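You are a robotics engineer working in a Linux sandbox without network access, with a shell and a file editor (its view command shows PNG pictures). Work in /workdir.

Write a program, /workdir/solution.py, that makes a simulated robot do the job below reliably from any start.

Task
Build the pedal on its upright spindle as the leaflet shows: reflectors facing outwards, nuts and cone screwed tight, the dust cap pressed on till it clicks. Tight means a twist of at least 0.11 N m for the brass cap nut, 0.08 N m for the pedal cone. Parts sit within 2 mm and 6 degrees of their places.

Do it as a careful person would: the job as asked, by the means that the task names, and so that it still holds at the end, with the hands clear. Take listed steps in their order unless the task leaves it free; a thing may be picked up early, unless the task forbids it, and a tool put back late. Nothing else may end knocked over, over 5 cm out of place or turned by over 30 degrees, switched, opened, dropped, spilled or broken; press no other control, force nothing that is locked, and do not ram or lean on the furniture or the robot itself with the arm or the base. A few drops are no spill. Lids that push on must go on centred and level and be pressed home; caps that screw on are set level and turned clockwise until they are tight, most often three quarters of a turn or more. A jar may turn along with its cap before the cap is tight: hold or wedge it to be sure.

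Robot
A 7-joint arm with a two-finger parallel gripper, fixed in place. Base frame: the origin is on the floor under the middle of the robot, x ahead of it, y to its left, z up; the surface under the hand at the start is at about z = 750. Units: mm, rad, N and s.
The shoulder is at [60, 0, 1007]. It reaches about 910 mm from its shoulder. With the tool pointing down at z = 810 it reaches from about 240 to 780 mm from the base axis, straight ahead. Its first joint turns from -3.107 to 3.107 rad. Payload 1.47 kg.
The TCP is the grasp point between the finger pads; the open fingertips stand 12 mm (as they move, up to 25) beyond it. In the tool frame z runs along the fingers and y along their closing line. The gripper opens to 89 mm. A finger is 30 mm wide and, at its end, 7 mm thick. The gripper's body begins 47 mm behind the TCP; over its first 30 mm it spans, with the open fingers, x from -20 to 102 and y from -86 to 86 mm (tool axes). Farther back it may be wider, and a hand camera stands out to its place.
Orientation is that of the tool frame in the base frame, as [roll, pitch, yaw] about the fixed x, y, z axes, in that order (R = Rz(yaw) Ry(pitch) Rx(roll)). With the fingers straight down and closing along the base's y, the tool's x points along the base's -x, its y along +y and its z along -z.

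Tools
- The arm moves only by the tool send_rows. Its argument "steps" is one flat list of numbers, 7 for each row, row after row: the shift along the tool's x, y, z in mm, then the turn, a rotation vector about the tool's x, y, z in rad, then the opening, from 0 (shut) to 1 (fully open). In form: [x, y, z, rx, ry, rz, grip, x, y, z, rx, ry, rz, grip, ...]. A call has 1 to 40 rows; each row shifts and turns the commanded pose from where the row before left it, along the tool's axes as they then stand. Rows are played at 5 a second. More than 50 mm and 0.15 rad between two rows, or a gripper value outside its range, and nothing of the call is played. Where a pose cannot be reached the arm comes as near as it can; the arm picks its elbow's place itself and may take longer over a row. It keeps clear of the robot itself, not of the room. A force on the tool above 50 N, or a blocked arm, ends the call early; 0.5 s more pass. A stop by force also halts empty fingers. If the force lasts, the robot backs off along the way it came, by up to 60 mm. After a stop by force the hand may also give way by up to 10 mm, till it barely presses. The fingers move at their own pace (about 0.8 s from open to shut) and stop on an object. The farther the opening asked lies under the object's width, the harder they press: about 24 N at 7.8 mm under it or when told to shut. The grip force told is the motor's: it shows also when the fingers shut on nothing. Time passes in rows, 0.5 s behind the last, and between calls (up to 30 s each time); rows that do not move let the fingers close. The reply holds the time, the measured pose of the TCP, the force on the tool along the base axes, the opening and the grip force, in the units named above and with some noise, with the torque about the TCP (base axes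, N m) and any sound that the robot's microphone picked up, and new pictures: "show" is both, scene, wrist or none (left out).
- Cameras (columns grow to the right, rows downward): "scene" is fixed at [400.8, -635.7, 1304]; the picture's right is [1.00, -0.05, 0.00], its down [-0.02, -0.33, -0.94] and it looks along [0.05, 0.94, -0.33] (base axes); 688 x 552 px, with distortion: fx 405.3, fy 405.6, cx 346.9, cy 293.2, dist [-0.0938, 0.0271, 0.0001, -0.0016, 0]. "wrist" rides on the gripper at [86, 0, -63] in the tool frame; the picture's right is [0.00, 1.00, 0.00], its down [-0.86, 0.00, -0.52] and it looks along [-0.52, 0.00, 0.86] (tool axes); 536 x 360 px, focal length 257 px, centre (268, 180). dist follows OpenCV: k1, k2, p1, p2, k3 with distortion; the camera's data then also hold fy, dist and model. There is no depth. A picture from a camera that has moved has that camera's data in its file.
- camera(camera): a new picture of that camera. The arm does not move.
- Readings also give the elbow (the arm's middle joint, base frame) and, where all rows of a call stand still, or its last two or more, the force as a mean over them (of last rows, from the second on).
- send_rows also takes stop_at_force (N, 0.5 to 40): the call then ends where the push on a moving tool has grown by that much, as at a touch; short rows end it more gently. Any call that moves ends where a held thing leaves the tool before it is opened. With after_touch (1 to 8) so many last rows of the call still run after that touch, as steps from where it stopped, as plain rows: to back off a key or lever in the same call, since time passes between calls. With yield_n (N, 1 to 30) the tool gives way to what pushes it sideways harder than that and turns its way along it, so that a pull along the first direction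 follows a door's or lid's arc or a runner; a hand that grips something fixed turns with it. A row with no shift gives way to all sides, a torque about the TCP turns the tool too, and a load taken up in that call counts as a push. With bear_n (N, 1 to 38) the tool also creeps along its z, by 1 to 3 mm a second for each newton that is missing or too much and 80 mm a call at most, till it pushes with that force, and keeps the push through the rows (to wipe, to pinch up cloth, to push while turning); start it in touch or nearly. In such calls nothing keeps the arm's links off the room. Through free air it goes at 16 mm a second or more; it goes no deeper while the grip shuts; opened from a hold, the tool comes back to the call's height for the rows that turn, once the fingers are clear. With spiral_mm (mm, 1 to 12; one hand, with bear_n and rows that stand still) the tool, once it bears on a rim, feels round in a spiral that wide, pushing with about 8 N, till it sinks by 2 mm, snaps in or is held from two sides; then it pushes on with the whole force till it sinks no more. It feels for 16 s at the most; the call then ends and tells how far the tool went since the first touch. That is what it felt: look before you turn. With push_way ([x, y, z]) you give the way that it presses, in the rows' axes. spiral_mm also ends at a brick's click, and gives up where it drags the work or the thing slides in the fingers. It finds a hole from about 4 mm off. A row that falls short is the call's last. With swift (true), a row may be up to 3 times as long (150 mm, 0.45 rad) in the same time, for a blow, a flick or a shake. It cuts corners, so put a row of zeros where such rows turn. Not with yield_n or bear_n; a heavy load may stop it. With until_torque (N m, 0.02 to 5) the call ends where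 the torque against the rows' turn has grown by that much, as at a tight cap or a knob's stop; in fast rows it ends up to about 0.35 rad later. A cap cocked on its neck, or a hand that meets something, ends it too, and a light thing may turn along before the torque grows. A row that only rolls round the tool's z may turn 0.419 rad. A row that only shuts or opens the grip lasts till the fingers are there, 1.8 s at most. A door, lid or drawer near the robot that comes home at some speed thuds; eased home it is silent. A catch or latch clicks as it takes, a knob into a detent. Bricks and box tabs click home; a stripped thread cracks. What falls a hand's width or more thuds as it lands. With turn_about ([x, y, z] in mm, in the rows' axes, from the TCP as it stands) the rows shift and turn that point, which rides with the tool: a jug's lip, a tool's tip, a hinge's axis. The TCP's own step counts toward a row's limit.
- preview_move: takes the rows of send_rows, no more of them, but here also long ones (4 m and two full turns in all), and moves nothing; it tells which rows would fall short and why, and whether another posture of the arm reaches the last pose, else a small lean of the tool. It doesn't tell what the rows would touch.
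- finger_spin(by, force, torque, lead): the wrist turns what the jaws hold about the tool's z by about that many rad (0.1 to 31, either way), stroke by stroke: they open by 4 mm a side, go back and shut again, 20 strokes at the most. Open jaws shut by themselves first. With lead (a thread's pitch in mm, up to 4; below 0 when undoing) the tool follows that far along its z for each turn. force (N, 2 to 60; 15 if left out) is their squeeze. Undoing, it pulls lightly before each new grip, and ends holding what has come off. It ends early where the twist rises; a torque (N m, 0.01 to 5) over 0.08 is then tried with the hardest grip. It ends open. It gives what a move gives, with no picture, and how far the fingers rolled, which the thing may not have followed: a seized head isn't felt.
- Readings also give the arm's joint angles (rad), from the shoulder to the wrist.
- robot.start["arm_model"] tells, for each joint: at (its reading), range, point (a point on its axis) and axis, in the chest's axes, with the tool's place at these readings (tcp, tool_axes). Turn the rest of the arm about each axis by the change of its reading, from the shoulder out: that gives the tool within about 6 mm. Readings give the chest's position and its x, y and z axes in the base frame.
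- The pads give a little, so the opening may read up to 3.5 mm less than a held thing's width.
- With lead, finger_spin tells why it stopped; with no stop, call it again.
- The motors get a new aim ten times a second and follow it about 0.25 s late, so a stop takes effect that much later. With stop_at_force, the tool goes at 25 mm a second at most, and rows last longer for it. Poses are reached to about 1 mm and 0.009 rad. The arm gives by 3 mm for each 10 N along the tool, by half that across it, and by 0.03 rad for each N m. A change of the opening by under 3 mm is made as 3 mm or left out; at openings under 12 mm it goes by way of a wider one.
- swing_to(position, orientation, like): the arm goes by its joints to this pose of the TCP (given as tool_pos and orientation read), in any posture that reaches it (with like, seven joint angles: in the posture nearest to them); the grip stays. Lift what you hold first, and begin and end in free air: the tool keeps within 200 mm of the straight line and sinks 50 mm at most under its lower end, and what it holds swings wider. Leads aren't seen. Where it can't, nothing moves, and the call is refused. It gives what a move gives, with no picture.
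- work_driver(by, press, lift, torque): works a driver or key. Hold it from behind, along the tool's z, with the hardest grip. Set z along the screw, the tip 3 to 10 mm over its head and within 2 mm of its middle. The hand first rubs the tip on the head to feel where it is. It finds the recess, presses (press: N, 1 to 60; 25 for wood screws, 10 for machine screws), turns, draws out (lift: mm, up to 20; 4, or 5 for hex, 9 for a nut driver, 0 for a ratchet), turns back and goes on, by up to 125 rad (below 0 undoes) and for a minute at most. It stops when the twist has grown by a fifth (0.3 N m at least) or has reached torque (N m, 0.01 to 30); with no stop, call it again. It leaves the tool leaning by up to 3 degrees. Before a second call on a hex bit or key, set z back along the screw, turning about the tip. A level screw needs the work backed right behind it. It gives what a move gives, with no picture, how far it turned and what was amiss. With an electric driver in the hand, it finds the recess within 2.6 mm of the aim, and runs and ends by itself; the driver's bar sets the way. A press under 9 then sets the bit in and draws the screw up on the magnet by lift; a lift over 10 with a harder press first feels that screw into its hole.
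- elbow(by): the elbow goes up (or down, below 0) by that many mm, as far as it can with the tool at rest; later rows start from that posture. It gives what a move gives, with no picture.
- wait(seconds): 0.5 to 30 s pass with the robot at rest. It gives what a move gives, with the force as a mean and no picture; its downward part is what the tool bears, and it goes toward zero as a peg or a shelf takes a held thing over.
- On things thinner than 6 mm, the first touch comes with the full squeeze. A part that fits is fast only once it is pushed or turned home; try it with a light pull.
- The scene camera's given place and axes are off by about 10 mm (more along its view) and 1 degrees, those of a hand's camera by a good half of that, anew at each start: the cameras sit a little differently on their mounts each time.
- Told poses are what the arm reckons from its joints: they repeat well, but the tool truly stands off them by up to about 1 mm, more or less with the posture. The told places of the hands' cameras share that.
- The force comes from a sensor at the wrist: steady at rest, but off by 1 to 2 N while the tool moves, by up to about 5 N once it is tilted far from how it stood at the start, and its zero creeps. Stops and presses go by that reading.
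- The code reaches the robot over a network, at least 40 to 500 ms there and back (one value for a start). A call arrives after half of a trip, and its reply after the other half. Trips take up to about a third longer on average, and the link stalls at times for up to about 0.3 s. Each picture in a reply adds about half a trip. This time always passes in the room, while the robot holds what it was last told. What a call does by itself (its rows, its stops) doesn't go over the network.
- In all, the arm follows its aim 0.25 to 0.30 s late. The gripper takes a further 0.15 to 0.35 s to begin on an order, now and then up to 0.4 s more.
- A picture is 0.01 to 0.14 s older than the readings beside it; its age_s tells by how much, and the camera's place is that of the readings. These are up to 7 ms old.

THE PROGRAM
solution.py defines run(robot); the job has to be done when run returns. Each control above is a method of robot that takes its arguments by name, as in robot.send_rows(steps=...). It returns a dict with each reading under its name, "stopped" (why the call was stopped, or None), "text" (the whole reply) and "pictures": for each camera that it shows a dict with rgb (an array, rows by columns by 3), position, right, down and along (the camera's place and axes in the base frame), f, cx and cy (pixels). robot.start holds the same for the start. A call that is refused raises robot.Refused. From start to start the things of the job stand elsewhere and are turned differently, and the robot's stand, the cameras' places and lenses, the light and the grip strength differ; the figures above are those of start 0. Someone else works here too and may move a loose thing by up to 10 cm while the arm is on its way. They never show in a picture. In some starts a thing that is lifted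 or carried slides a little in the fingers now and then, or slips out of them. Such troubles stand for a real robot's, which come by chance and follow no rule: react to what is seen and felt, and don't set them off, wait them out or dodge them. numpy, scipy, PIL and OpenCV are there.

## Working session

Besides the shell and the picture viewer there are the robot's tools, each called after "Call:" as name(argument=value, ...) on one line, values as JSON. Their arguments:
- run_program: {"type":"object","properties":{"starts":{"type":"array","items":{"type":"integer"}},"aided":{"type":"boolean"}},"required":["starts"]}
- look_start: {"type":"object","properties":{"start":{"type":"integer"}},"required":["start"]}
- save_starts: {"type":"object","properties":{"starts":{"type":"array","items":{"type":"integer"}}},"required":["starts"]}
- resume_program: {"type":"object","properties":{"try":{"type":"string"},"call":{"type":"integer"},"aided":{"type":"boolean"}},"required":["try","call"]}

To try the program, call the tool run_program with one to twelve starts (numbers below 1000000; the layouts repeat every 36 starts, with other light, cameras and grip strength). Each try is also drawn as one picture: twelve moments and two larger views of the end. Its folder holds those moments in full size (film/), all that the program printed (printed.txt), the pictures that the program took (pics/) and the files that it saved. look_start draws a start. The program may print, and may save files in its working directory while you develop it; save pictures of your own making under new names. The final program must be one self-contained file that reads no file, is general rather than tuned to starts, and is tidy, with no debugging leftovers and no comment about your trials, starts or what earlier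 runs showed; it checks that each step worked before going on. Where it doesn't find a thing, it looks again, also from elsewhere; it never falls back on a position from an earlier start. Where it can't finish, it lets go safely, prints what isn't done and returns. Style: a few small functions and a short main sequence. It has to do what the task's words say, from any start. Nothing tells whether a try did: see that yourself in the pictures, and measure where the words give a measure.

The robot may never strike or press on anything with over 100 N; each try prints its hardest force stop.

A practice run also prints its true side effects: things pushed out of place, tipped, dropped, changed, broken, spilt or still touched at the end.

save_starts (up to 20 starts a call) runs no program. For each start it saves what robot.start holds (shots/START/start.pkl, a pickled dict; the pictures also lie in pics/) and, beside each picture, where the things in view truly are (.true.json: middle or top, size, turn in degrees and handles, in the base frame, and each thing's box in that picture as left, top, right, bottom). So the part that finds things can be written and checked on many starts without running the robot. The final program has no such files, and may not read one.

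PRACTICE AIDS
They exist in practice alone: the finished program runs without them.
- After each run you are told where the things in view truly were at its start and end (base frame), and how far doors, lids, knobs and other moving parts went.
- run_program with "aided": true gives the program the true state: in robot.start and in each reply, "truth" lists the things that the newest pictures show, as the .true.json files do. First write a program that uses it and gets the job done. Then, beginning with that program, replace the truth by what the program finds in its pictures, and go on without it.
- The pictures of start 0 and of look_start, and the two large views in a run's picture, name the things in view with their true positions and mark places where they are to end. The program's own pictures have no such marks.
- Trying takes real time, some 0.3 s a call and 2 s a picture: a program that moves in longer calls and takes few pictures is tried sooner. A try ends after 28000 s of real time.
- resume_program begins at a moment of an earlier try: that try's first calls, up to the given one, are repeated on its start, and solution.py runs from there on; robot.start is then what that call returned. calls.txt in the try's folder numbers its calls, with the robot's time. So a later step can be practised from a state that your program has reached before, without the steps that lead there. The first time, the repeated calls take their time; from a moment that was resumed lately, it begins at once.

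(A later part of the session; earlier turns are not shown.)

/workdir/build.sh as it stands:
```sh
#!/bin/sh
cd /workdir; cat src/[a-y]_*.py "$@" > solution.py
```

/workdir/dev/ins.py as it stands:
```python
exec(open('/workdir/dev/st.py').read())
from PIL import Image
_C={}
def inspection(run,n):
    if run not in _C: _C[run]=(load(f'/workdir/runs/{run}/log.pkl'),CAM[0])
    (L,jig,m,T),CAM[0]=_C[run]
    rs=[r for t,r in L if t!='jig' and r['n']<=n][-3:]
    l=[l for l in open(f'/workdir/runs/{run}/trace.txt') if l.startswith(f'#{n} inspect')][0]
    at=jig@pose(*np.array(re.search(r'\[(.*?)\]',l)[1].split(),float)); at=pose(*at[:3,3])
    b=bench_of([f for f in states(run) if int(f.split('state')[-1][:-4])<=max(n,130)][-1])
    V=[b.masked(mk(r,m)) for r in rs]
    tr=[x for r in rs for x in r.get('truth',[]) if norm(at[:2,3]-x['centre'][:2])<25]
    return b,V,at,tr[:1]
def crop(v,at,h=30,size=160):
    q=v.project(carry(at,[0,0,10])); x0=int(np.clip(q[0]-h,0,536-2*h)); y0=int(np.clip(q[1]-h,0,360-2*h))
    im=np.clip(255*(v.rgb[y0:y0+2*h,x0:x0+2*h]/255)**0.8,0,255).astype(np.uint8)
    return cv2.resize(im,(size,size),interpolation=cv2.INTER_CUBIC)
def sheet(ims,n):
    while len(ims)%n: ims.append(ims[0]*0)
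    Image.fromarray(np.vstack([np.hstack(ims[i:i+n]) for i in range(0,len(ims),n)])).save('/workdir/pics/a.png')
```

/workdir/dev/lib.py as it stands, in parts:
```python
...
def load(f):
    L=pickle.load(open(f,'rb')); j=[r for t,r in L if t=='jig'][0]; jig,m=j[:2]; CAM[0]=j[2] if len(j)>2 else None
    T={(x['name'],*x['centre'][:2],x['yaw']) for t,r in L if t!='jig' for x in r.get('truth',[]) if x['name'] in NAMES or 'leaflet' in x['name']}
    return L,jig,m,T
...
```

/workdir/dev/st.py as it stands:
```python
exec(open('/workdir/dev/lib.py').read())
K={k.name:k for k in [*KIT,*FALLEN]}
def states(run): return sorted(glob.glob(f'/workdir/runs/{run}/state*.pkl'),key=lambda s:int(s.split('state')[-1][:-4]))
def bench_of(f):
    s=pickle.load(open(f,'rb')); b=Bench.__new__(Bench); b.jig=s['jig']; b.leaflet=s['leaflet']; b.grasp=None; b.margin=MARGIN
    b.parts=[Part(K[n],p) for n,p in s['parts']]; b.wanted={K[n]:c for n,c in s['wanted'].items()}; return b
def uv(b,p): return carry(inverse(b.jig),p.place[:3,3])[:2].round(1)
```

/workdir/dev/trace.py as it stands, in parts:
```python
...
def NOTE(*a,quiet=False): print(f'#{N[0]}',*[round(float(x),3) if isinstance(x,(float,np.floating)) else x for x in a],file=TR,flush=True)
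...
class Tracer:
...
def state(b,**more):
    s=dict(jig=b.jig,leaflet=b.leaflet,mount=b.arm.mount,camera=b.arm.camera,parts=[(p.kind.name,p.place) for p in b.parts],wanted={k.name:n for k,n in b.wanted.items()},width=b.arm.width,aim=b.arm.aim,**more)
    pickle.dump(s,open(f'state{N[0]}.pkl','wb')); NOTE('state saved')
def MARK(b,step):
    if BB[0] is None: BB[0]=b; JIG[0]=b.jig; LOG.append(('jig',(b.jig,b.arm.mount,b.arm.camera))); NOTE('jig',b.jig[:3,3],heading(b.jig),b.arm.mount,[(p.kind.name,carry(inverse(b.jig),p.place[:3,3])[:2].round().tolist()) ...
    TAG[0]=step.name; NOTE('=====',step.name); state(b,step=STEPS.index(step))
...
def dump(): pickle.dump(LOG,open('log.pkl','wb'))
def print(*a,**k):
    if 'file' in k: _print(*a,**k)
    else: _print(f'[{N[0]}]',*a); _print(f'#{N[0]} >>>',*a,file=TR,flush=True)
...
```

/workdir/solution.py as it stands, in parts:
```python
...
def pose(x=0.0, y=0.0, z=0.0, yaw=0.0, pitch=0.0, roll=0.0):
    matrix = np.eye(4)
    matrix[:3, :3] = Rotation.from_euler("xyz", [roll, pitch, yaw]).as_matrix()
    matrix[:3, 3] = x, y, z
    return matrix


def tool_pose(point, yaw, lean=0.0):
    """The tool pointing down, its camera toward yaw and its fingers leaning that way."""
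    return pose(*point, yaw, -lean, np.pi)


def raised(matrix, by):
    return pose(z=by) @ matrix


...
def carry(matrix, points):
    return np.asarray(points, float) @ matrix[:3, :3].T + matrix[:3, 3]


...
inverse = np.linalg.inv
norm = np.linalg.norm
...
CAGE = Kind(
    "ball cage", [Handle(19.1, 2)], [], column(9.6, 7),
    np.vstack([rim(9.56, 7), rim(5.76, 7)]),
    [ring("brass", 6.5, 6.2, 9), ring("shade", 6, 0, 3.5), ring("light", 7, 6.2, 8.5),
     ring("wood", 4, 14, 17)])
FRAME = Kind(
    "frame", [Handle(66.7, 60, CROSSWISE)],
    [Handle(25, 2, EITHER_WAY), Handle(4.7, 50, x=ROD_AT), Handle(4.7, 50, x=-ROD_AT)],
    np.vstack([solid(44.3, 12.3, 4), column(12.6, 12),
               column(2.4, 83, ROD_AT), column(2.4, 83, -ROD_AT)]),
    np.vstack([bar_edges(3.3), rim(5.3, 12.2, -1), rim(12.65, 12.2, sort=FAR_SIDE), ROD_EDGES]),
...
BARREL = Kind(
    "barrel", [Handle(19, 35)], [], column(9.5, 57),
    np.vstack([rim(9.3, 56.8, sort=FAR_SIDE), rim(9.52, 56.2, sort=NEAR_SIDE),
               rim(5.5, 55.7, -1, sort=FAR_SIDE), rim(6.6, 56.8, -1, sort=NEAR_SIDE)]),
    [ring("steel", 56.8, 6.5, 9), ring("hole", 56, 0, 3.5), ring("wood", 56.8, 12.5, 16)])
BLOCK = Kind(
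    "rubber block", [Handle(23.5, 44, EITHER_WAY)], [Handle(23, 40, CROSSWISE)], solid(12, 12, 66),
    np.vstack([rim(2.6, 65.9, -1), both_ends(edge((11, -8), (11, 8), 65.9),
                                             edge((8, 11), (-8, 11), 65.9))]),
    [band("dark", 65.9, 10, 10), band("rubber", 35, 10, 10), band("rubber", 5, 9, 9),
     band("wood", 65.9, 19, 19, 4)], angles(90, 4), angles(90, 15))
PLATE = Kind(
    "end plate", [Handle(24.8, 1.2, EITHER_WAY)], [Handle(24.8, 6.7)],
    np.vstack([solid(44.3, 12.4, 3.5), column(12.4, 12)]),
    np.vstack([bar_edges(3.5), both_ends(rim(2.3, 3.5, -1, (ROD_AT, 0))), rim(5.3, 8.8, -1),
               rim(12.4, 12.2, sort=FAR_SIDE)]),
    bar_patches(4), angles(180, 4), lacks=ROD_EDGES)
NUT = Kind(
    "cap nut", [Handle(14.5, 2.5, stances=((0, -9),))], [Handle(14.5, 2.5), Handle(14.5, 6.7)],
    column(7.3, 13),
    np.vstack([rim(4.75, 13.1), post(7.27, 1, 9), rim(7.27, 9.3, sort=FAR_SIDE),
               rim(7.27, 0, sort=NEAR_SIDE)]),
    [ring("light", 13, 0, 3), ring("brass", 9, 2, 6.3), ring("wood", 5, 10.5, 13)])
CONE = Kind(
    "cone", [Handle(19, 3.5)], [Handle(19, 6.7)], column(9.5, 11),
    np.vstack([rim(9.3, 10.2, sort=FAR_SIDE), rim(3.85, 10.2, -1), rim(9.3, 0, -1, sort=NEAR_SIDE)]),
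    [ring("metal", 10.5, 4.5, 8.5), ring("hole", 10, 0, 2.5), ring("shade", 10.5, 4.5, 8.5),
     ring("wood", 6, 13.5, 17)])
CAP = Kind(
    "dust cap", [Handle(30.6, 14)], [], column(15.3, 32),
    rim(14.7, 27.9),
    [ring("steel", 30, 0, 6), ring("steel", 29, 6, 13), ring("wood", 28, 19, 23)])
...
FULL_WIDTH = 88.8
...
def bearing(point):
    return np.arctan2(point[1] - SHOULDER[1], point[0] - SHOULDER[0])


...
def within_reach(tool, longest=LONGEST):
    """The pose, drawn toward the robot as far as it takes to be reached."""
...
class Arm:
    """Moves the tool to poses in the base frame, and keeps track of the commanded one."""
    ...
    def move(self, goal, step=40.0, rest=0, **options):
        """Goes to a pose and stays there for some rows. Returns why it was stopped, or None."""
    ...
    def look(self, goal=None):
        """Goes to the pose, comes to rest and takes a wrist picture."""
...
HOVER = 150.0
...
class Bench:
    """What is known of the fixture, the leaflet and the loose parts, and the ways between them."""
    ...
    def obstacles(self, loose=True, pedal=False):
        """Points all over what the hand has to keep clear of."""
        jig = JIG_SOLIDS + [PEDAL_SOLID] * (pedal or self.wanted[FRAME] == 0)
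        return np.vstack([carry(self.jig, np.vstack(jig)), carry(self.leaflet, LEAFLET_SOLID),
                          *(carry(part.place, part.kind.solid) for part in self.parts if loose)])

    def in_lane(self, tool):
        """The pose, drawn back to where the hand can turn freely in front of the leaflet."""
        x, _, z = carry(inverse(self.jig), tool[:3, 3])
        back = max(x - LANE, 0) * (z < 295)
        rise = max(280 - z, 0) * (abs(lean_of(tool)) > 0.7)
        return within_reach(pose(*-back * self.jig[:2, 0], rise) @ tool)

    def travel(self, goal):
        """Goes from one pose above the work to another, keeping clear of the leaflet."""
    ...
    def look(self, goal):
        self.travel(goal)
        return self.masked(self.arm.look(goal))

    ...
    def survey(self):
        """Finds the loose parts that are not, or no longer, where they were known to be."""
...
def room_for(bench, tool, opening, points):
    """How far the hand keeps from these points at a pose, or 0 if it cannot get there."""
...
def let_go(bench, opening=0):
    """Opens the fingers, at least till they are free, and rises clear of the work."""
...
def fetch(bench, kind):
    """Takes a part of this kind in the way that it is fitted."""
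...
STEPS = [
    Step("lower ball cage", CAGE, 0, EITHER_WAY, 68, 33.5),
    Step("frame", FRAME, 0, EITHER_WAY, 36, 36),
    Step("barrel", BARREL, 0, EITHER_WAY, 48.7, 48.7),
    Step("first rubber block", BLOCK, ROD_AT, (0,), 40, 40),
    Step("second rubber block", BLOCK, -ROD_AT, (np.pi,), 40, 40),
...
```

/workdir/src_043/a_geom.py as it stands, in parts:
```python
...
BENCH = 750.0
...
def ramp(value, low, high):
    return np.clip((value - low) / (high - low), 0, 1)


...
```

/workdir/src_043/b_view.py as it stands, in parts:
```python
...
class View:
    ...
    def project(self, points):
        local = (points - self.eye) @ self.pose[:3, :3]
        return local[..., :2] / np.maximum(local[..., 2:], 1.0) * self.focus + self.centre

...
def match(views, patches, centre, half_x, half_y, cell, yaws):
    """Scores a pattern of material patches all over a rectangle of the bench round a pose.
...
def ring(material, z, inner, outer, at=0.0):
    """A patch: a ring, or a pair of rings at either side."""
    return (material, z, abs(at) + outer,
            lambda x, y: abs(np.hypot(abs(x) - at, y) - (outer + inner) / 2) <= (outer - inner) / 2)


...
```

```bash
cd /workdir && cat > dev/t_x.py <<'E'
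exec(open('/workdir/dev/ins.py').read())
ims=[]
for run,a,b in (('048_start228',189,200),('048_start230',158,168)):
    L,jig,m,T=load(f'/workdir/runs/{run}/log.pkl')
    rs=[r for t,r in L if t!='jig' and a<=r['n']<=b]
    print(run,[r['n'] for r in rs])
    for r in rs[2:5]:
        ims.append(r['pictures']['wrist']['rgb'].astype(np.uint8))
    for r in rs:
        for x in r.get('truth',[]):
            if 'frame' in x['name']: print(r['n'],x); break
sheet(ims,3)
E
python3 dev/t_x.py | cut -c1-300
```

```text
048_start228 [189, 191, 193, 196, 198, 200]
189 {'name': 'pedal frame', 'centre': [576.0, -212.0, 789.0], 'size': [88.0, 25.0, 83.0], 'yaw': 118.0, 'tilt': 98, 'foot_top_z': [739.0, 838.0]}
191 {'name': 'pedal frame', 'centre': [576.0, -212.0, 789.0], 'size': [88.0, 25.0, 83.0], 'yaw': 118.0, 'tilt': 98, 'foot_top_z': [739.0, 838.0]}
193 {'name': 'pedal frame', 'centre': [576.0, -212.0, 789.0], 'size': [88.0, 25.0, 83.0], 'yaw': 118.0, 'tilt': 98, 'foot_top_z': [739.0, 838.0]}
196 {'name': 'pedal frame', 'centre': [576.0, -212.0, 789.0], 'size': [88.0, 25.0, 83.0], 'yaw': 118.0, 'tilt': 98, 'foot_top_z': [739.0, 838.0]}
198 {'name': 'pedal frame', 'centre': [576.0, -212.0, 789.0], 'size': [88.0, 25.0, 83.0], 'yaw': 118.0, 'tilt': 98, 'foot_top_z': [739.0, 838.0]}
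200 {'name': 'pedal frame', 'centre': [576.0, -212.0, 789.0], 'size': [88.0, 25.0, 83.0], 'yaw': 118.0, 'tilt': 98, 'foot_top_z': [739.0, 838.0]}
048_start230 [158, 160, 162, 164, 167]
158 {'name': 'pedal frame', 'centre': [374.0, 324.0, 771.0], 'size': [88.0, 25.0, 83.0], 'yaw': -137.0, 'tilt': 77, 'foot_top_z': [749.0, 794.0]}
160 {'name': 'pedal frame', 'centre': [374.0, 324.0, 771.0], 'size': [88.0, 25.0, 83.0], 'yaw': -137.0, 'tilt': 77, 'foot_top_z': [749.0, 794.0]}
162 {'name': 'pedal frame', 'centre': [374.0, 324.0, 771.0], 'size': [88.0, 25.0, 83.0], 'yaw': -137.0, 'tilt': 77, 'foot_top_z': [749.0, 794.0]}
164 {'name': 'pedal frame', 'centre': [374.0, 324.0, 771.0], 'size': [88.0, 25.0, 83.0], 'yaw': -137.0, 'tilt': 77, 'foot_top_z': [749.0, 794.0]}
167 {'name': 'pedal frame', 'centre': [374.0, 324.0, 771.0], 'size': [88.0, 25.0, 83.0], 'yaw': -137.0, 'tilt': 77, 'foot_top_z': [749.0, 794.0]}
```

View /workdir/pics/a.png

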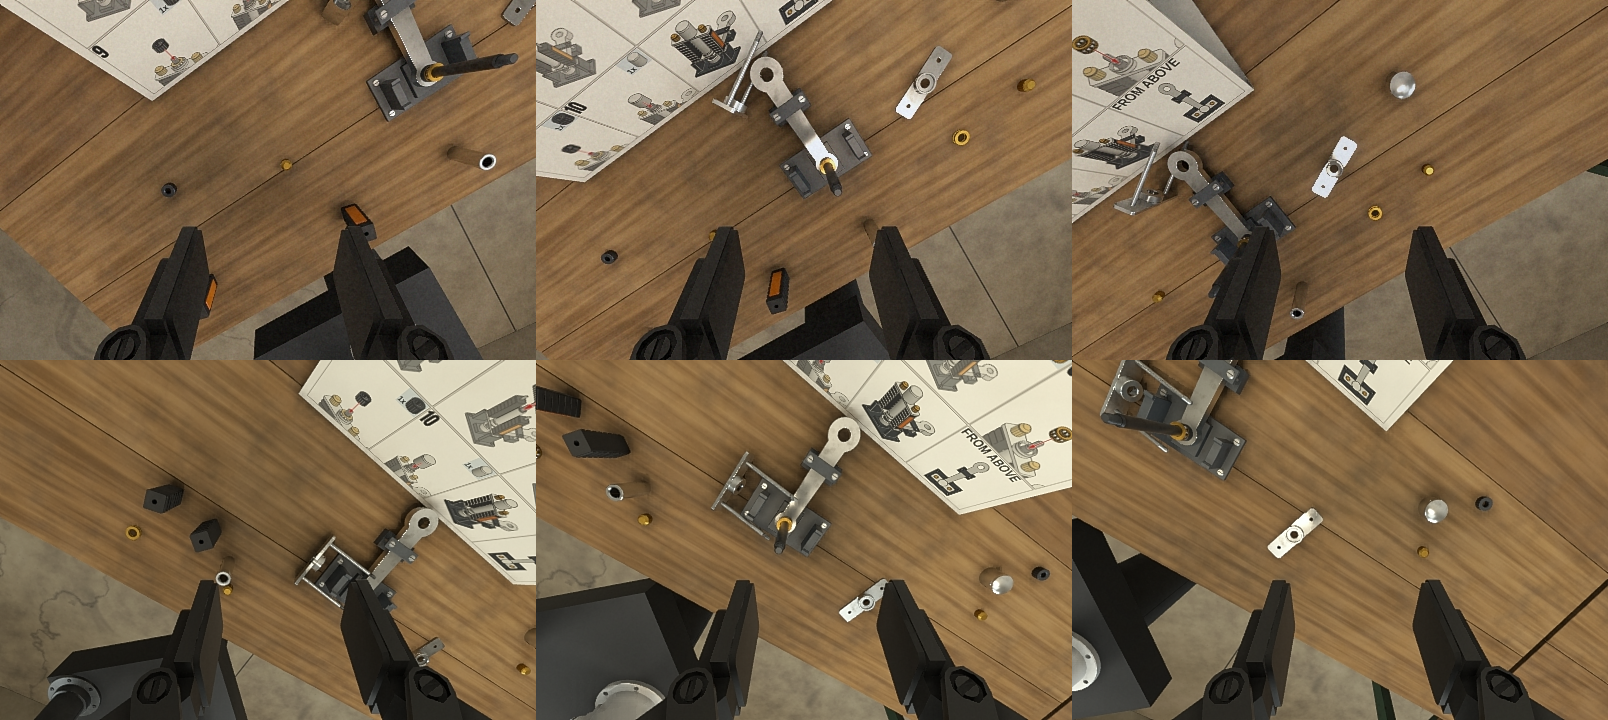

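```bash
cd /workdir && cat > dev/slips.py <<'E'
import glob,re,collections
seen=set(); C=collections.Counter()
for f in sorted(glob.glob('/workdir/runs/0[3-9]*/trace.txt')):
    run=f.split('/')[-2]; L=open(f).read().split('\n'); kind=None; took=None; n=0; out=[]
    for i,l in enumerate(L):
        m=re.match(r'#\d+ take (.*?) \[(.*?)\]',l)
        if m: kind=m[1]; took=m[2]; n+=1
        if 'held thing left' in l:
            at=re.search(r'\[(.*?)\]',l[l.index(' t'):])[1].split()
            out.append(f"{n}:{kind}/{l.split()[1].split('<')[0]}@{[round(float(a)) for a in at]}")
    if out and not run.startswith('038'): print(run,*out)
E
python3 dev/slips.py | cut -c1-220
```

```text
035_start6 0:None/take@[-4, 92, 182] 0:None/travel@[-44, 367, 185] 0:None/take@[-79, 150, 158]
036_start1 0:None/travel@[10, 92, 218]
036_start12 0:None/lower@[-2, 1, 117]
036_start7 0:None/travel@[-22, 172, 229]Traceback (most recent call last):
  File "/workdir/dev/slips.py", line 9, in <module>
    at=re.search(r'\[(.*?)\]',l[l.index(' t'):])[1].split()
       ~~~~~~~~~~~~~~~~~~~~~~~~~~~~~~~~~~~~~~~~~^^^
TypeError: 'NoneType' object is not subscriptable
```

```bash
cd /workdir && sed -i "s#runs/0\[3-9\]\*/trace#runs/0[4-9]*/trace#; s#if 'held thing left' in l:#if 'held thing left' in l and not l.startswith('\#'):#" dev/slips.py && python3 dev/slips.py | cut -c1-260
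```

```text
040_start51 6:rubber block/travel@[-43, 47, 219] 9:end plate/take@[-138, -105, 177]
040_start53 4:rubber block/set_down@[34, 230, 159]
040_start55 8:cap nut/let_go@[-5, 41, 177]
040_start56 4:barrel/take@[-128, 348, 151]
040_start57 4:rubber block/take@[87, 66, 218]
043_start62 3:frame/grip@[-24, 204, 170] 8:rubber block/take@[-80, -210, 159]
043_start65 11:dust cap/travel@[20, -35, 189] 13:dust cap/travel@[-21, -47, 188]
043_start67 10:cap nut/take@[-56, -328, 118] 16:dust cap/take@[-58, -139, 128] 18:inverted dust cap/travel@[-72, -168, 264]
043_start70 10:ball cage/take@[-1, -334, 177] 11:ball cage/travel@[-2, -106, 176]
043_start71 2:frame/take@[-56, 414, 229]
044_start202 10:cap nut/take@[38, -232, 178]
044_start204 2:frame/take@[159, 274, 171] 4:barrel/take@[-86, 116, 210] 9:end plate/travel@[-37, -373, 180]
044_start205 8:cap nut/travel@[0, -182, 178]
044_start208 9:end plate/take@[-29, -308, 116] 17:cap nut/travel@[-41, 101, 178]
044_start210 1:ball cage/take@[103, -60, 117] 5:rubber block/travel@[1, 32, 218] 12:cap nut/travel@[-60, -183, 177]
045_start208 4:inverted end plate/travel@[-102, -304, 279]
046_start212 2:ball cage/travel@[-26, 154, 177] 11:cap nut/take@[-163, 73, 118]
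046_start216 1:ball cage/travel@[21, 37, 177] 4:barrel/take@[26, 135, 149] 11:cap nut/travel@[-23, 30, 178] 12:lying cap nut/take@[28, 94, 121] 12:lying cap nut/grip@[28, 94, 121]
048_start217 10:cap nut/take@[-28, 173, 118]
048_start226 2:cone/take@[-5, -82, 128] 6:rubber block/travel@[-48, 108, 219]
048_start228 4:frame/take@[86, 76, 170]
048_start230 3:frame/take@[26, 97, 170]
```

```bash
cd /workdir && cp -r src src_048 && cat > dev/exp_ring.py <<'E'

def ring_views(self):
    self.arm.width = FULL_WIDTH
    middle = carry(self.jig, [50, 0, HOVER + 35])
    return [self.look(self.in_lane(tool_pose(middle, bearing(middle) + twist) @ pose(60)))
            for twist in (-2.4, -1.2, 0, 1.2, 2.4)]

def dump_near(b,kind,rng):
    arm=b.arm
    fetch(b,kind); g=b.grasp
    for _ in range(3000):
        if kind is FRAME: p=pose(rng.uniform(-40,130),rng.choice([-1,1])*rng.uniform(35,85),rng.uniform(30,70),rng.uniform(0,6.28))@pose(pitch=rng.uniform(-.3,.3),roll=rng.uniform(-.5,.5))
        else: p=pose(rng.uniform(-30,135),rng.uniform(-55,55),rng.uniform(12,50),rng.uniform(0,6.28))@pose(pitch=rng.uniform(-.3,.3),roll=rng.uniform(-.3,.3))
        pl=b.jig@p; tool=pl@inverse(g.hold); pts=b.obstacles()
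        d=norm(carry(pl,kind.solid)[::5,None]-pts[norm(pts-pl[:3,3],axis=1)<130][None,::2],axis=2).min()
        if 4<d<12 and room_for(b,tool,g.opening,pts)>6: break
    b.travel(within_reach(raised(tool,150-p[2,3])))
    arm.move(tool,stop_at_force=4)
    let_go(b,g.opening)

def run(robot):
    robot=Tracer(robot)
    try:
        b=Bench(Arm(robot)); rng=np.random.default_rng(int(abs(b.jig[0,3])*1000)%99991)
        b.survey(); MARK(b,STEPS[0]); TAG[0]='ring0'; ring_views(b)
        for i,kind in enumerate([FRAME,*rng.permutation([PLATE,BLOCK,BARREL,NUT,CAGE,CONE,CAP])[:3]]):
            TAG[0]='x'
            try: dump_near(b,kind,rng)
            except Trouble as t: NOTE('trouble',t); let_go(b)
            TAG[0]=f'ring{i+1} {kind.name}'; ring_views(b); state(b)
    finally: dump()
E
./build.sh dev/trace.py dev/exp_ring.py && python3 -c "import ast;ast.parse(open('solution.py').read())"
```

```text
(no output)
```

Call:
run_program(starts=[200,201,202,203,205,206,207,209,211,213,214,215], aided=true)

```text
start 200: the program ran to its end; ended at 608 s after 216 calls; force stops 0; side effects: none; picture: runs/049_start200/film.png
truly, at the start (base frame, mm): pedal ball cage middle [497.0, 645.0, 753.0], turned 68.0 degrees; pedal frame middle [389.0, 331.0, 791.0], turned -123.0 degrees; pedal barrel middle [363.0, 568.0, 778.0], turned -130.0 degrees; rubber pedal block middle [554.0, 330.0, 783.0], turned 68.0 degrees; rubber pedal block middle [544.0, 484.0, 783.0], turned 56.0 degrees; pedal end plate middle [548.0, 16.0, 756.0], turned 62.0 degrees; pedal ball cage middle [556.0, 176.0, 753.0], turned -78.0 degrees; brass cap nut middle [362.0, -69.0, 756.0], turned 49.0 degrees; brass cap nut middle [413.0, 143.0, 756.0], turned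 66.0 degrees; pedal cone middle [497.0, 154.0, 755.0], turned 77.0 degrees; pedal dust cap middle [361.0, 23.0, 766.0], turned 63.0 degrees
truly, at the end (base frame, mm): 
truly, parts that move: light switch rocker turns from -7 (shut) to 7 (open) degrees: 7 at the start, 7 to 7 on the way, 7 at the end

start 201: the program ran to its end; ended at 479 s after 206 calls; force stops 0; side effects: none; picture: runs/049_start201/film.png
truly, at the start (base frame, mm): pedal ball cage middle [321.0, 248.0, 753.0], turned -127.0 degrees; pedal frame middle [224.0, 392.0, 791.0], turned 11.0 degrees; pedal barrel middle [369.0, 274.0, 778.0], turned -110.0 degrees; rubber pedal block middle [386.0, 597.0, 783.0], turned 78.0 degrees; rubber pedal block middle [453.0, 434.0, 783.0], turned -116.0 degrees; pedal end plate middle [701.0, 169.0, 756.0], turned 30.0 degrees; pedal ball cage middle [658.0, 223.0, 753.0], turned -116.0 degrees; brass cap nut middle [556.0, 48.0, 756.0], turned 112.0 degrees; brass cap nut middle [455.0, 216.0, 756.0], turned 57.0 degrees; pedal cone middle [613.0, 171.0, 755.0], turned -103.0 degrees; pedal dust cap middle [555.0, 284.0, 766.0], turned -55.0 degrees; pedal leaflet middle [646.0, 458.0, 883.0], turned -46.0 degrees
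truly, at the end (base frame, mm): pedal ball cage middle [321.0, 248.0, 753.0], turned -127.0 degrees; pedal frame middle [440.0, 193.0, 758.0], turned -6.0 degrees; pedal barrel middle [466.0, 389.0, 778.0], turned 118.0 degrees; rubber pedal block middle [386.0, 597.0, 783.0], turned 78.0 degrees; rubber pedal block middle [453.0, 434.0, 783.0], turned -116.0 degrees; pedal end plate middle [701.0, 169.0, 756.0], turned 30.0 degrees; pedal ball cage middle [658.0, 223.0, 753.0], turned -116.0 degrees; brass cap nut middle [556.0, 48.0, 756.0], turned 112.0 degrees; brass cap nut middle [457.0, 212.0, 756.0], turned 55.0 degrees; pedal cone middle [519.0, 414.0, 781.0], turned 76.0 degrees; pedal dust cap middle [555.0, 284.0, 766.0], turned -55.0 degrees; pedal leaflet middle [646.0, 458.0, 883.0], turned -46.0 degrees

start 202: the program ran to its end; ended at 559 s after 229 calls; force stops 0; side effects: none; picture: runs/049_start202/film.png
truly, at the start (base frame, mm): pedal frame middle [355.0, 578.0, 791.0], turned 67.0 degrees; pedal barrel middle [236.0, 648.0, 778.0], turned -137.0 degrees; rubber pedal block middle [283.0, 534.0, 783.0], turned 121.0 degrees; rubber pedal block middle [440.0, 288.0, 783.0], turned 132.0 degrees; pedal end plate middle [598.0, 135.0, 756.0], turned -177.0 degrees; pedal ball cage middle [402.0, 496.0, 753.0], turned -148.0 degrees; brass cap nut middle [571.0, 319.0, 756.0], turned 93.0 degrees; brass cap nut middle [496.0, 340.0, 756.0], turned -87.0 degrees; pedal cone middle [694.0, 130.0, 755.0], turned 93.0 degrees; pedal dust cap middle [662.0, 223.0, 766.0], turned -86.0 degrees
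truly, at the end (base frame, mm): pedal frame middle [451.0, 473.0, 773.0], turned -110.0 degrees; pedal barrel middle [236.0, 648.0, 778.0], turned -137.0 degrees; rubber pedal block middle [283.0, 534.0, 783.0], turned 121.0 degrees; rubber pedal block middle [499.0, 451.0, 813.0], turned -166.0 degrees; pedal end plate middle [458.0, 480.0, 786.0], turned 7.0 degrees; pedal ball cage middle [395.0, 497.0, 753.0], turned -151.0 degrees; brass cap nut middle [571.0, 319.0, 756.0], turned 93.0 degrees; brass cap nut middle [426.0, 462.0, 756.0], turned 13.0 degrees; pedal cone middle [694.0, 130.0, 755.0], turned 93.0 degrees; pedal dust cap middle [662.0, 223.0, 766.0], turned -86.0 degrees; pedal leaflet middle [614.0, 573.0, 883.0], turned -43.0 degrees
truly, parts that move: light switch rocker turns from -7 (shut) to 7 (open) degrees: 7 at the start, 7 to 7 on the way, 7 at the end

start 203: the program ran to its end; ended at 495 s after 206 calls; force stops 0; side effects: none; picture: runs/049_start203/film.png
truly, at the start (base frame, mm): pedal ball cage middle [451.0, 252.0, 753.0], turned -139.0 degrees; pedal frame middle [642.0, 253.0, 791.0], turned 158.0 degrees; pedal barrel middle [389.0, 410.0, 778.0], turned -40.0 degrees; rubber pedal block middle [300.0, 472.0, 783.0], turned 159.0 degrees; rubber pedal block middle [306.0, 297.0, 783.0], turned -59.0 degrees; pedal end plate middle [517.0, 361.0, 756.0], turned 98.0 degrees; pedal ball cage middle [592.0, 198.0, 753.0], turned 77.0 degrees; brass cap nut middle [732.0, 167.0, 756.0], turned 27.0 degrees; brass cap nut middle [577.0, 24.0, 756.0], turned 68.0 degrees; pedal cone middle [474.0, 212.0, 755.0], turned -168.0 degrees; pedal dust cap middle [554.0, 152.0, 766.0], turned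 78.0 degrees
truly, at the end (base frame, mm): pedal ball cage middle [451.0, 252.0, 753.0], turned -139.0 degrees; pedal frame middle [607.0, 175.0, 791.0], turned 82.0 degrees; pedal barrel middle [389.0, 410.0, 778.0], turned -40.0 degrees; rubber pedal block middle [300.0, 472.0, 783.0], turned 159.0 degrees; rubber pedal block middle [614.0, 265.0, 762.0], turned 69.0 degrees; pedal end plate middle [494.0, 337.0, 756.0], turned -32.0 degrees; pedal ball cage middle [568.0, 177.0, 753.0], turned 88.0 degrees; brass cap nut middle [732.0, 167.0, 756.0], turned 27.0 degrees; brass cap nut middle [577.0, 24.0, 756.0], turned 68.0 degrees; pedal cone middle [474.0, 212.0, 755.0], turned -168.0 degrees; pedal dust cap middle [554.0, 152.0, 766.0], turned 78.0 degrees; pedal leaflet middle [663.0, 440.0, 883.0], turned -47.0 degrees
truly, parts that move: light switch rocker turns from -7 (shut) to 7 (open) degrees: 7 at the start, 7 to 7 on the way, 7 at the end

start 205: the program ran to its end; ended at 499 s after 218 calls; force stops 0; side effects: none; picture: runs/049_start205/film.png
truly, at the start (base frame, mm): pedal ball cage middle [452.0, 435.0, 753.0], turned 44.0 degrees; pedal frame middle [228.0, 378.0, 791.0], turned 12.0 degrees; pedal barrel middle [363.0, 509.0, 778.0], turned 65.0 degrees; rubber pedal block middle [467.0, 231.0, 783.0], turned -107.0 degrees; rubber pedal block middle [225.0, 629.0, 783.0], turned 3.0 degrees; pedal end plate middle [633.0, 252.0, 756.0], turned 115.0 degrees; pedal ball cage middle [331.0, 265.0, 753.0], turned 141.0 degrees; brass cap nut middle [468.0, 104.0, 756.0], turned 176.0 degrees; brass cap nut middle [613.0, 165.0, 756.0], turned 174.0 degrees; pedal cone middle [715.0, 48.0, 755.0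], turned -46.0 degrees; pedal dust cap middle [507.0, 49.0, 766.0], turned 63.0 degrees; pedal leaflet middle [536.0, 558.0, 883.0], turned -41.0 degrees
truly, at the end (base frame, mm): pedal ball cage middle [451.0, 437.0, 753.0], turned 43.0 degrees; pedal frame middle [496.0, 290.0, 810.0], turned -109.0 degrees; pedal barrel middle [363.0, 509.0, 778.0], turned 65.0 degrees; rubber pedal block middle [467.0, 229.0, 783.0], turned -108.0 degrees; rubber pedal block middle [225.0, 629.0, 783.0], turned 3.0 degrees; pedal end plate middle [473.0, 423.0, 756.0], turned 31.0 degrees; pedal ball cage middle [331.0, 265.0, 753.0], turned 141.0 degrees; brass cap nut middle [446.0, 384.0, 756.0], turned 10.0 degrees; brass cap nut middle [613.0, 165.0, 756.0], turned 174.0 degrees; pedal cone middle [715.0, 48.0, 755.0], turned -46.0 degrees; pedal dust cap middle [564.0, 386.0, 765.0], turned -107.0 degrees; pedal leaflet middle [536.0, 558.0, 883.0], turned -41.0 degrees

start 206: the program ran to its end; ended at 517 s after 223 calls; force stops 0; side effects: none; picture: runs/049_start206/film.png
truly, at the start (base frame, mm): pedal ball cage middle [418.0, 158.0, 753.0], turned -39.0 degrees; pedal frame middle [314.0, 417.0, 791.0], turned 75.0 degrees; pedal barrel middle [204.0, 544.0, 778.0], turned 144.0 degrees; rubber pedal block middle [447.0, 382.0, 783.0], turned -3.0 degrees; rubber pedal block middle [143.0, 422.0, 783.0], turned 166.0 degrees; pedal end plate middle [330.0, 252.0, 756.0], turned -151.0 degrees; pedal ball cage middle [677.0, 100.0, 753.0], turned -46.0 degrees; brass cap nut middle [632.0, 190.0, 756.0], turned -92.0 degrees; brass cap nut middle [395.0, 414.0, 756.0], turned 162.0 degrees; pedal cone middle [478.0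, 173.0, 755.0], turned -7.0 degrees; pedal dust cap middle [603.0, 278.0, 766.0], turned -101.0 degrees
truly, at the end (base frame, mm): pedal ball cage middle [501.0, 368.0, 753.0], turned -94.0 degrees; pedal frame middle [628.0, 273.0, 758.0], turned -123.0 degrees; pedal barrel middle [479.0, 359.0, 760.0], turned 19.0 degrees; rubber pedal block middle [601.0, 341.0, 766.0], turned 104.0 degrees; rubber pedal block middle [143.0, 422.0, 783.0], turned 166.0 degrees; pedal end plate middle [330.0, 252.0, 756.0], turned -151.0 degrees; brass cap nut middle [632.0, 190.0, 756.0], turned -92.0 degrees; brass cap nut middle [395.0, 414.0, 756.0], turned 162.0 degrees; pedal cone middle [478.0, 173.0, 755.0], turned -7.0 degrees; pedal dust cap middle [614.0, 273.0, 766.0], turned -102.0 degrees; pedal leaflet middle [653.0, 470.0, 883.0], turned -45.0 degrees

start 207: the program ran to its end; ended at 509 s after 213 calls; force stops 0; side effects: none; picture: runs/049_start207/film.png
truly, at the start (base frame, mm): pedal ball cage middle [191.0, 574.0, 753.0], turned -128.0 degrees; pedal frame middle [490.0, 136.0, 791.0], turned 82.0 degrees; pedal barrel middle [307.0, 574.0, 778.0], turned -80.0 degrees; rubber pedal block middle [299.0, 443.0, 783.0], turned 21.0 degrees; rubber pedal block middle [386.0, 197.0, 783.0], turned -6.0 degrees; pedal end plate middle [523.0, 255.0, 756.0], turned 74.0 degrees; pedal ball cage middle [214.0, 370.0, 753.0], turned 0.0 degrees; brass cap nut middle [565.0, 95.0, 756.0], turned 135.0 degrees; brass cap nut middle [358.0, 443.0, 756.0], turned -72.0 degrees; pedal cone middle [643.0, 194.0, 755.0], turned -50.0 degrees; pedal dust cap middle [588.0, 166.0, 766.0], turned -127.0 degrees; pedal leaflet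 middle [609.0, 429.0, 883.0], turned -42.0 degrees
truly, at the end (base frame, mm): pedal ball cage middle [191.0, 574.0, 753.0], turned -128.0 degrees; pedal frame middle [487.0, 253.0, 797.0], turned -50.0 degrees; pedal barrel middle [307.0, 574.0, 778.0], turned -80.0 degrees; rubber pedal block middle [299.0, 443.0, 783.0], turned 21.0 degrees; rubber pedal block middle [425.0, 387.0, 762.0], turned -46.0 degrees; pedal end plate middle [523.0, 255.0, 756.0], turned 74.0 degrees; pedal ball cage middle [214.0, 370.0, 753.0], turned 0.0 degrees; brass cap nut middle [565.0, 95.0, 756.0], turned 135.0 degrees; brass cap nut middle [358.0, 443.0, 756.0], turned -72.0 degrees; pedal cone middle [643.0, 194.0, 755.0], turned -50.0 degrees; pedal dust cap middle [470.0, 409.0, 768.0], turned -139.0 degrees; pedal leaflet middle [609.0, 429.0, 883.0], turned -42.0 degrees

start 209: the program ran to its end; ended at 529 s after 221 calls; force stops 0; side effects: none; picture: runs/049_start209/film.png
truly, at the start (base frame, mm): pedal ball cage middle [491.0, 276.0, 753.0], turned -41.0 degrees; pedal frame middle [359.0, 198.0, 791.0], turned -130.0 degrees; pedal barrel middle [306.0, 471.0, 778.0], turned -124.0 degrees; rubber pedal block middle [245.0, 275.0, 783.0], turned 54.0 degrees; rubber pedal block middle [360.0, 354.0, 783.0], turned -4.0 degrees; pedal end plate middle [635.0, -86.0, 756.0], turned -105.0 degrees; pedal ball cage middle [607.0, 196.0, 753.0], turned -74.0 degrees; brass cap nut middle [468.0, 92.0, 756.0], turned -24.0 degrees; brass cap nut middle [520.0, 78.0, 756.0], turned -152.0 degrees; pedal cone middle [620.0, 16.0, 755.0], turned -59.0 degrees; pedal dust cap middle [719.0, 137.0, 766.0], turned 103.0 degrees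; pedal leaflet middle [689.0, 363.0, 883.0], turned -45.0 degrees
truly, at the end (base frame, mm): pedal ball cage middle [490.0, 276.0, 753.0], turned -40.0 degrees; pedal frame middle [645.0, 183.0, 758.0], turned 39.0 degrees; pedal barrel middle [306.0, 471.0, 778.0], turned -124.0 degrees; rubber pedal block middle [245.0, 275.0, 783.0], turned 54.0 degrees; rubber pedal block middle [609.0, 244.0, 783.0], turned -137.0 degrees; pedal end plate middle [635.0, -86.0, 756.0], turned -105.0 degrees; brass cap nut middle [490.0, 276.0, 762.0], turned -11.0 degrees; brass cap nut middle [520.0, 78.0, 756.0], turned -152.0 degrees; pedal cone middle [511.0, 277.0, 759.0], turned -156.0 degrees; pedal dust cap middle [719.0, 137.0, 766.0], turned 103.0 degrees; pedal leaflet middle [689.0, 363.0, 883.0], turned -45.0 degrees
truly, parts that move: light switch rocker turns from -7 (shut) to 7 (open) degrees: 7 at the start, 7 to 7 on the way, 7 at the end

start 211: the program ran to its end; ended at 584 s after 207 calls; force stops 0; side effects: none; picture: runs/049_start211/film.png
truly, at the start (base frame, mm): pedal ball cage middle [400.0, 460.0, 753.0], turned -116.0 degrees; pedal frame middle [347.0, 227.0, 791.0], turned -167.0 degrees; pedal barrel middle [384.0, 323.0, 778.0], turned 45.0 degrees; rubber pedal block middle [277.0, 552.0, 783.0], turned 169.0 degrees; rubber pedal block middle [229.0, 400.0, 783.0], turned -139.0 degrees; pedal end plate middle [629.0, 46.0, 756.0], turned 120.0 degrees; pedal ball cage middle [498.0, 395.0, 753.0], turned -143.0 degrees; brass cap nut middle [654.0, 139.0, 756.0], turned 65.0 degrees; brass cap nut middle [466.0, 132.0, 756.0], turned 138.0 degrees; pedal cone middle [740.0, 286.0, 755.0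], turned -137.0 degrees; pedal dust cap middle [460.0, 221.0, 766.0], turned -51.0 degrees; pedal leaflet middle [554.0, 550.0, 883.0], turned -45.0 degrees
truly, at the end (base frame, mm): pedal ball cage middle [400.0, 460.0, 753.0], turned -116.0 degrees; pedal frame middle [362.0, 323.0, 761.0], turned -113.0 degrees; pedal barrel middle [350.0, 343.0, 760.0], turned 58.0 degrees; rubber pedal block middle [277.0, 552.0, 783.0], turned 169.0 degrees; rubber pedal block middle [432.0, 357.0, 790.0], turned -24.0 degrees; pedal end plate middle [629.0, 46.0, 756.0], turned 120.0 degrees; pedal ball cage middle [498.0, 395.0, 753.0], turned -143.0 degrees; brass cap nut middle [654.0, 139.0, 756.0], turned 65.0 degrees; brass cap nut middle [466.0, 132.0, 756.0], turned 138.0 degrees; pedal cone middle [740.0, 286.0, 755.0], turned -137.0 degrees; pedal dust cap middle [473.0, 378.0, 765.0], turned -82.0 degrees; pedal leaflet middle [554.0, 550.0, 883.0], turned -45.0 degrees

start 213: the program ran to its end; ended at 541 s after 214 calls; force stops 0; side effects: none; picture: runs/049_start213/film.png
truly, at the start (base frame, mm): pedal ball cage middle [654.0, 228.0, 753.0], turned 23.0 degrees; pedal frame middle [450.0, 368.0, 791.0], turned -168.0 degrees; pedal barrel middle [382.0, 391.0, 778.0], turned -50.0 degrees; rubber pedal block middle [353.0, 483.0, 783.0], turned -75.0 degrees; rubber pedal block middle [382.0, 171.0, 783.0], turned 129.0 degrees; pedal end plate middle [574.0, 31.0, 756.0], turned -19.0 degrees; pedal ball cage middle [540.0, 217.0, 753.0], turned 46.0 degrees; brass cap nut middle [689.0, 29.0, 756.0], turned 87.0 degrees; brass cap nut middle [493.0, 175.0, 756.0], turned 170.0 degrees; pedal cone middle [581.0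, 146.0, 755.0], turned -28.0 degrees; pedal dust cap middle [518.0, 102.0, 766.0], turned 125.0 degrees
truly, at the end (base frame, mm): pedal ball cage middle [654.0, 228.0, 753.0], turned 23.0 degrees; pedal frame middle [452.0, 418.0, 758.0], turned -132.0 degrees; pedal barrel middle [483.0, 348.0, 763.0], turned -20.0 degrees; rubber pedal block middle [353.0, 483.0, 783.0], turned -75.0 degrees; rubber pedal block middle [382.0, 171.0, 783.0], turned 129.0 degrees; pedal end plate middle [585.0, 324.0, 756.0], turned -91.0 degrees; pedal ball cage middle [540.0, 217.0, 753.0], turned 46.0 degrees; brass cap nut middle [689.0, 29.0, 756.0], turned 87.0 degrees; brass cap nut middle [493.0, 175.0, 756.0], turned 170.0 degrees; pedal cone middle [552.0, 316.0, 759.0], turned -127.0 degrees; pedal dust cap middle [518.0, 102.0, 766.0], turned 125.0 degrees; pedal leaflet middle [642.0, 467.0, 883.0], turned -47.0 degrees

start 214: the program ran to its end; ended at 537 s after 221 calls; force stops 0; side effects: none; picture: runs/049_start214/film.png
truly, at the start (base frame, mm): pedal ball cage middle [598.0, 242.0, 753.0], turned 96.0 degrees; pedal frame middle [543.0, 209.0, 791.0], turned 115.0 degrees; pedal barrel middle [403.0, 151.0, 778.0], turned 175.0 degrees; rubber pedal block middle [422.0, 262.0, 783.0], turned 55.0 degrees; rubber pedal block middle [285.0, 539.0, 783.0], turned 15.0 degrees; pedal end plate middle [623.0, 109.0, 756.0], turned -70.0 degrees; pedal ball cage middle [709.0, 53.0, 753.0], turned 58.0 degrees; brass cap nut middle [540.0, 131.0, 756.0], turned 115.0 degrees; brass cap nut middle [346.0, 323.0, 756.0], turned 111.0 degrees; pedal cone middle [482.0, 60.0, 755.0], turned -35.0 degrees; pedal dust cap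 middle [467.0, 127.0, 766.0], turned 178.0 degrees
truly, at the end (base frame, mm): pedal ball cage middle [598.0, 242.0, 753.0], turned 96.0 degrees; pedal frame middle [464.0, 155.0, 758.0], turned 172.0 degrees; pedal barrel middle [403.0, 151.0, 778.0], turned 175.0 degrees; rubber pedal block middle [512.0, 387.0, 782.0], turned -20.0 degrees; rubber pedal block middle [285.0, 539.0, 783.0], turned 15.0 degrees; pedal end plate middle [623.0, 109.0, 756.0], turned -70.0 degrees; pedal ball cage middle [709.0, 53.0, 753.0], turned 58.0 degrees; brass cap nut middle [540.0, 131.0, 756.0], turned 115.0 degrees; brass cap nut middle [545.0, 359.0, 782.0], turned -111.0 degrees; pedal cone middle [570.0, 333.0, 755.0], turned -157.0 degrees; pedal dust cap middle [468.0, 126.0, 766.0], turned 178.0 degrees; pedal leaflet middle [644.0, 482.0, 883.0], turned -44.0 degrees

start 215: the program ran to its end; ended at 631 s after 269 calls; force stops 0; side effects: none; picture: runs/049_start215/film.png
truly, at the start (base frame, mm): pedal ball cage middle [379.0, 273.0, 753.0], turned -77.0 degrees; pedal frame middle [213.0, 542.0, 791.0], turned -8.0 degrees; pedal barrel middle [563.0, 389.0, 778.0], turned -165.0 degrees; rubber pedal block middle [356.0, 492.0, 783.0], turned -128.0 degrees; rubber pedal block middle [285.0, 370.0, 783.0], turned -5.0 degrees; pedal end plate middle [908.0, 22.0, 756.0], turned 43.0 degrees; pedal ball cage middle [682.0, 195.0, 753.0], turned 141.0 degrees; brass cap nut middle [448.0, 250.0, 756.0], turned 36.0 degrees; brass cap nut middle [448.0, 190.0, 756.0], turned -124.0 degrees; pedal cone middle [833.0, 114.0, 755.0], turned -147.0 degrees; pedal dust cap middle [766.0, 148.0, 766.0], turned -120.0 degrees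; pedal leaflet middle [741.0, 442.0, 883.0], turned -47.0 degrees
truly, at the end (base frame, mm): pedal ball cage middle [527.0, 309.0, 759.0], turned 93.0 degrees; pedal frame middle [561.0, 156.0, 758.0], turned 169.0 degrees; pedal barrel middle [563.0, 389.0, 778.0], turned -165.0 degrees; rubber pedal block middle [356.0, 492.0, 783.0], turned -128.0 degrees; rubber pedal block middle [285.0, 370.0, 783.0], turned -5.0 degrees; pedal end plate middle [658.0, 321.0, 756.0], turned 81.0 degrees; pedal ball cage middle [682.0, 195.0, 753.0], turned 141.0 degrees; brass cap nut middle [448.0, 250.0, 756.0], turned 36.0 degrees; brass cap nut middle [448.0, 190.0, 756.0], turned -124.0 degrees; pedal cone middle [571.0, 260.0, 791.0], turned -81.0 degrees; pedal dust cap middle [766.0, 148.0, 766.0], turned -120.0 degrees; pedal leaflet middle [741.0, 442.0, 883.0], turned -47.0 degrees
```

```bash
cd /workdir && cat > dev/ring.py <<'E'
exec(open('/workdir/dev/ins.py').read())
def rings(run):
    L,jig,m,T=load(f'/workdir/runs/{run}/log.pkl'); R={}
    for t,r in L:
        if t.startswith('ring'): R.setdefault(t.split(':')[0],[]).append(r)
    b=bench_of(states(run)[0])
    return b,m,list(R.items())
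RUNS=[r.split('/')[-1] for r in sorted(glob.glob('/workdir/runs/049_*'))]
E
cat > dev/t_x.py <<'E'
exec(open('/workdir/dev/ring.py').read())
ims=[]
for run in RUNS[2:3]:
    b,m,R=rings(run)
    A=[mk(r,m) for r in R[0][1]]; B=[mk(r,m) for r in R[1][1]]
    row=[];row2=[]
    for a,v in zip(A,B):
        print((inverse(a.pose)@v.pose)[:3,3], Rotation.from_matrix((inverse(a.pose)@v.pose)[:3,:3]).as_rotvec())
        d=norm(v.tone-a.tone,axis=2)
        row.append(v.rgb.astype(np.uint8)[:300,70:470]); row2.append(np.dstack([np.clip(d*400,0,255).astype(np.uint8)]*3)[:300,70:470])
    ims+=row+row2
sheet(ims,5)
E
python3 dev/t_x.py | cut -c1-300
```

```text
[0.553 0.783 0.494] [ 0.    -0.012  0.001]
[ 1.229  0.334 -1.374] [ 0.004 -0.013  0.002]
[ 0.035  1.102 -0.976] [ 0.009  0.001 -0.002]
[-0.9   -0.707 -0.058] [-0.008  0.003  0.008]
[-0.151  0.296 -1.209] [ 0.001 -0.006 -0.002]
```

View /workdir/pics/a.png

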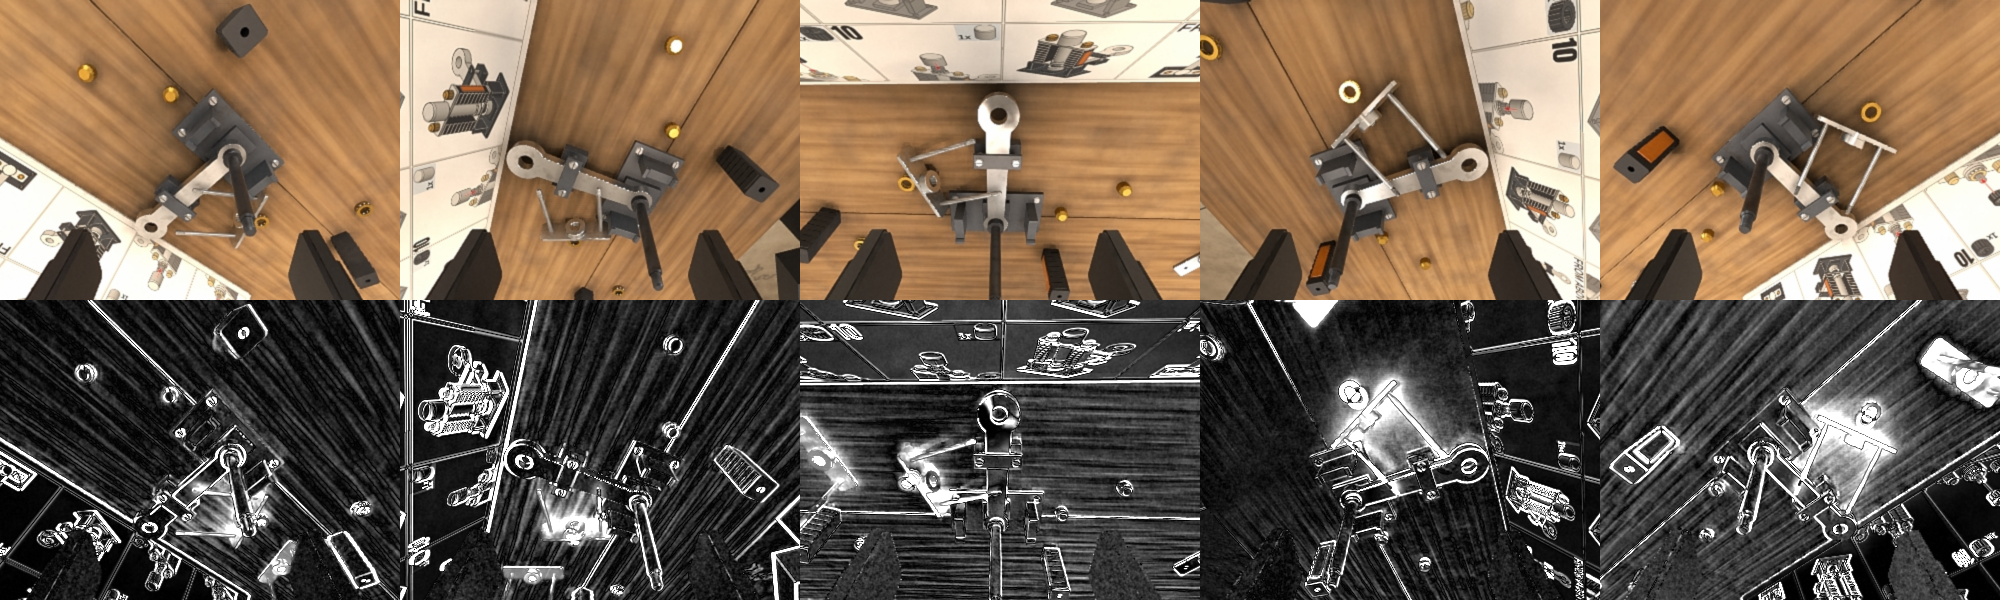

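```bash
cd /workdir && cat >> dev/ring.py <<'E'
def novelty(view,before):
    corners=np.float32([(0,0),(500,0),(0,300),(500,300)])
    rays=np.c_[(corners-view.centre)/view.focus,np.ones(4)]@view.pose[:3,:3].T
    points=view.eye+rays*(BENCH+15-view.eye[2])/rays[:,2:]
    warp=cv2.getPerspectiveTransform(np.float32(before.project(points)),corners)
    tone=cv2.warpPerspective(before.tone,warp,view.clear.shape[::-1],borderMode=cv2.BORDER_REPLICATE)
    step=view.tone-np.clip(view.tone,cv2.erode(tone,None),cv2.dilate(tone,None))
    hue=norm(step-step.mean(2,keepdims=True),axis=2)
    ch=np.maximum(ramp(hue,0.04,0.1),ramp(step.mean(2),0.08,0.2))
    ch=np.maximum(ch,ramp(-step.mean(2),0.25,0.5)*(1-view.maps['wood']))
    return (ch*(1-0.0*view.maps['wood'])).astype(np.float32),step
E
cat > dev/t_x.py <<'E'
exec(open('/workdir/dev/ring.py').read())
ims=[]
for run in (RUNS[2],RUNS[4]):
    b,m,R=rings(run)
    A=[mk(r,m) for r in R[0][1]]; B=[mk(r,m) for r in R[-1][1]]
    row=[];row2=[];row3=[]
    g=lambda d: np.dstack([np.clip(d*255,0,255).astype(np.uint8)]*3)[30:280,110:430]
    for a,v in zip(A,B):
        d,step=novelty(v,a)
        row.append(v.rgb.astype(np.uint8)[30:280,110:430]); row2.append(g(d)); row3.append(g(1-v.maps['wood']))
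    ims+=row+row2+row3
sheet(ims,5)
E
python3 dev/t_x.py | cut -c1-300
```

```text
(no output)
```

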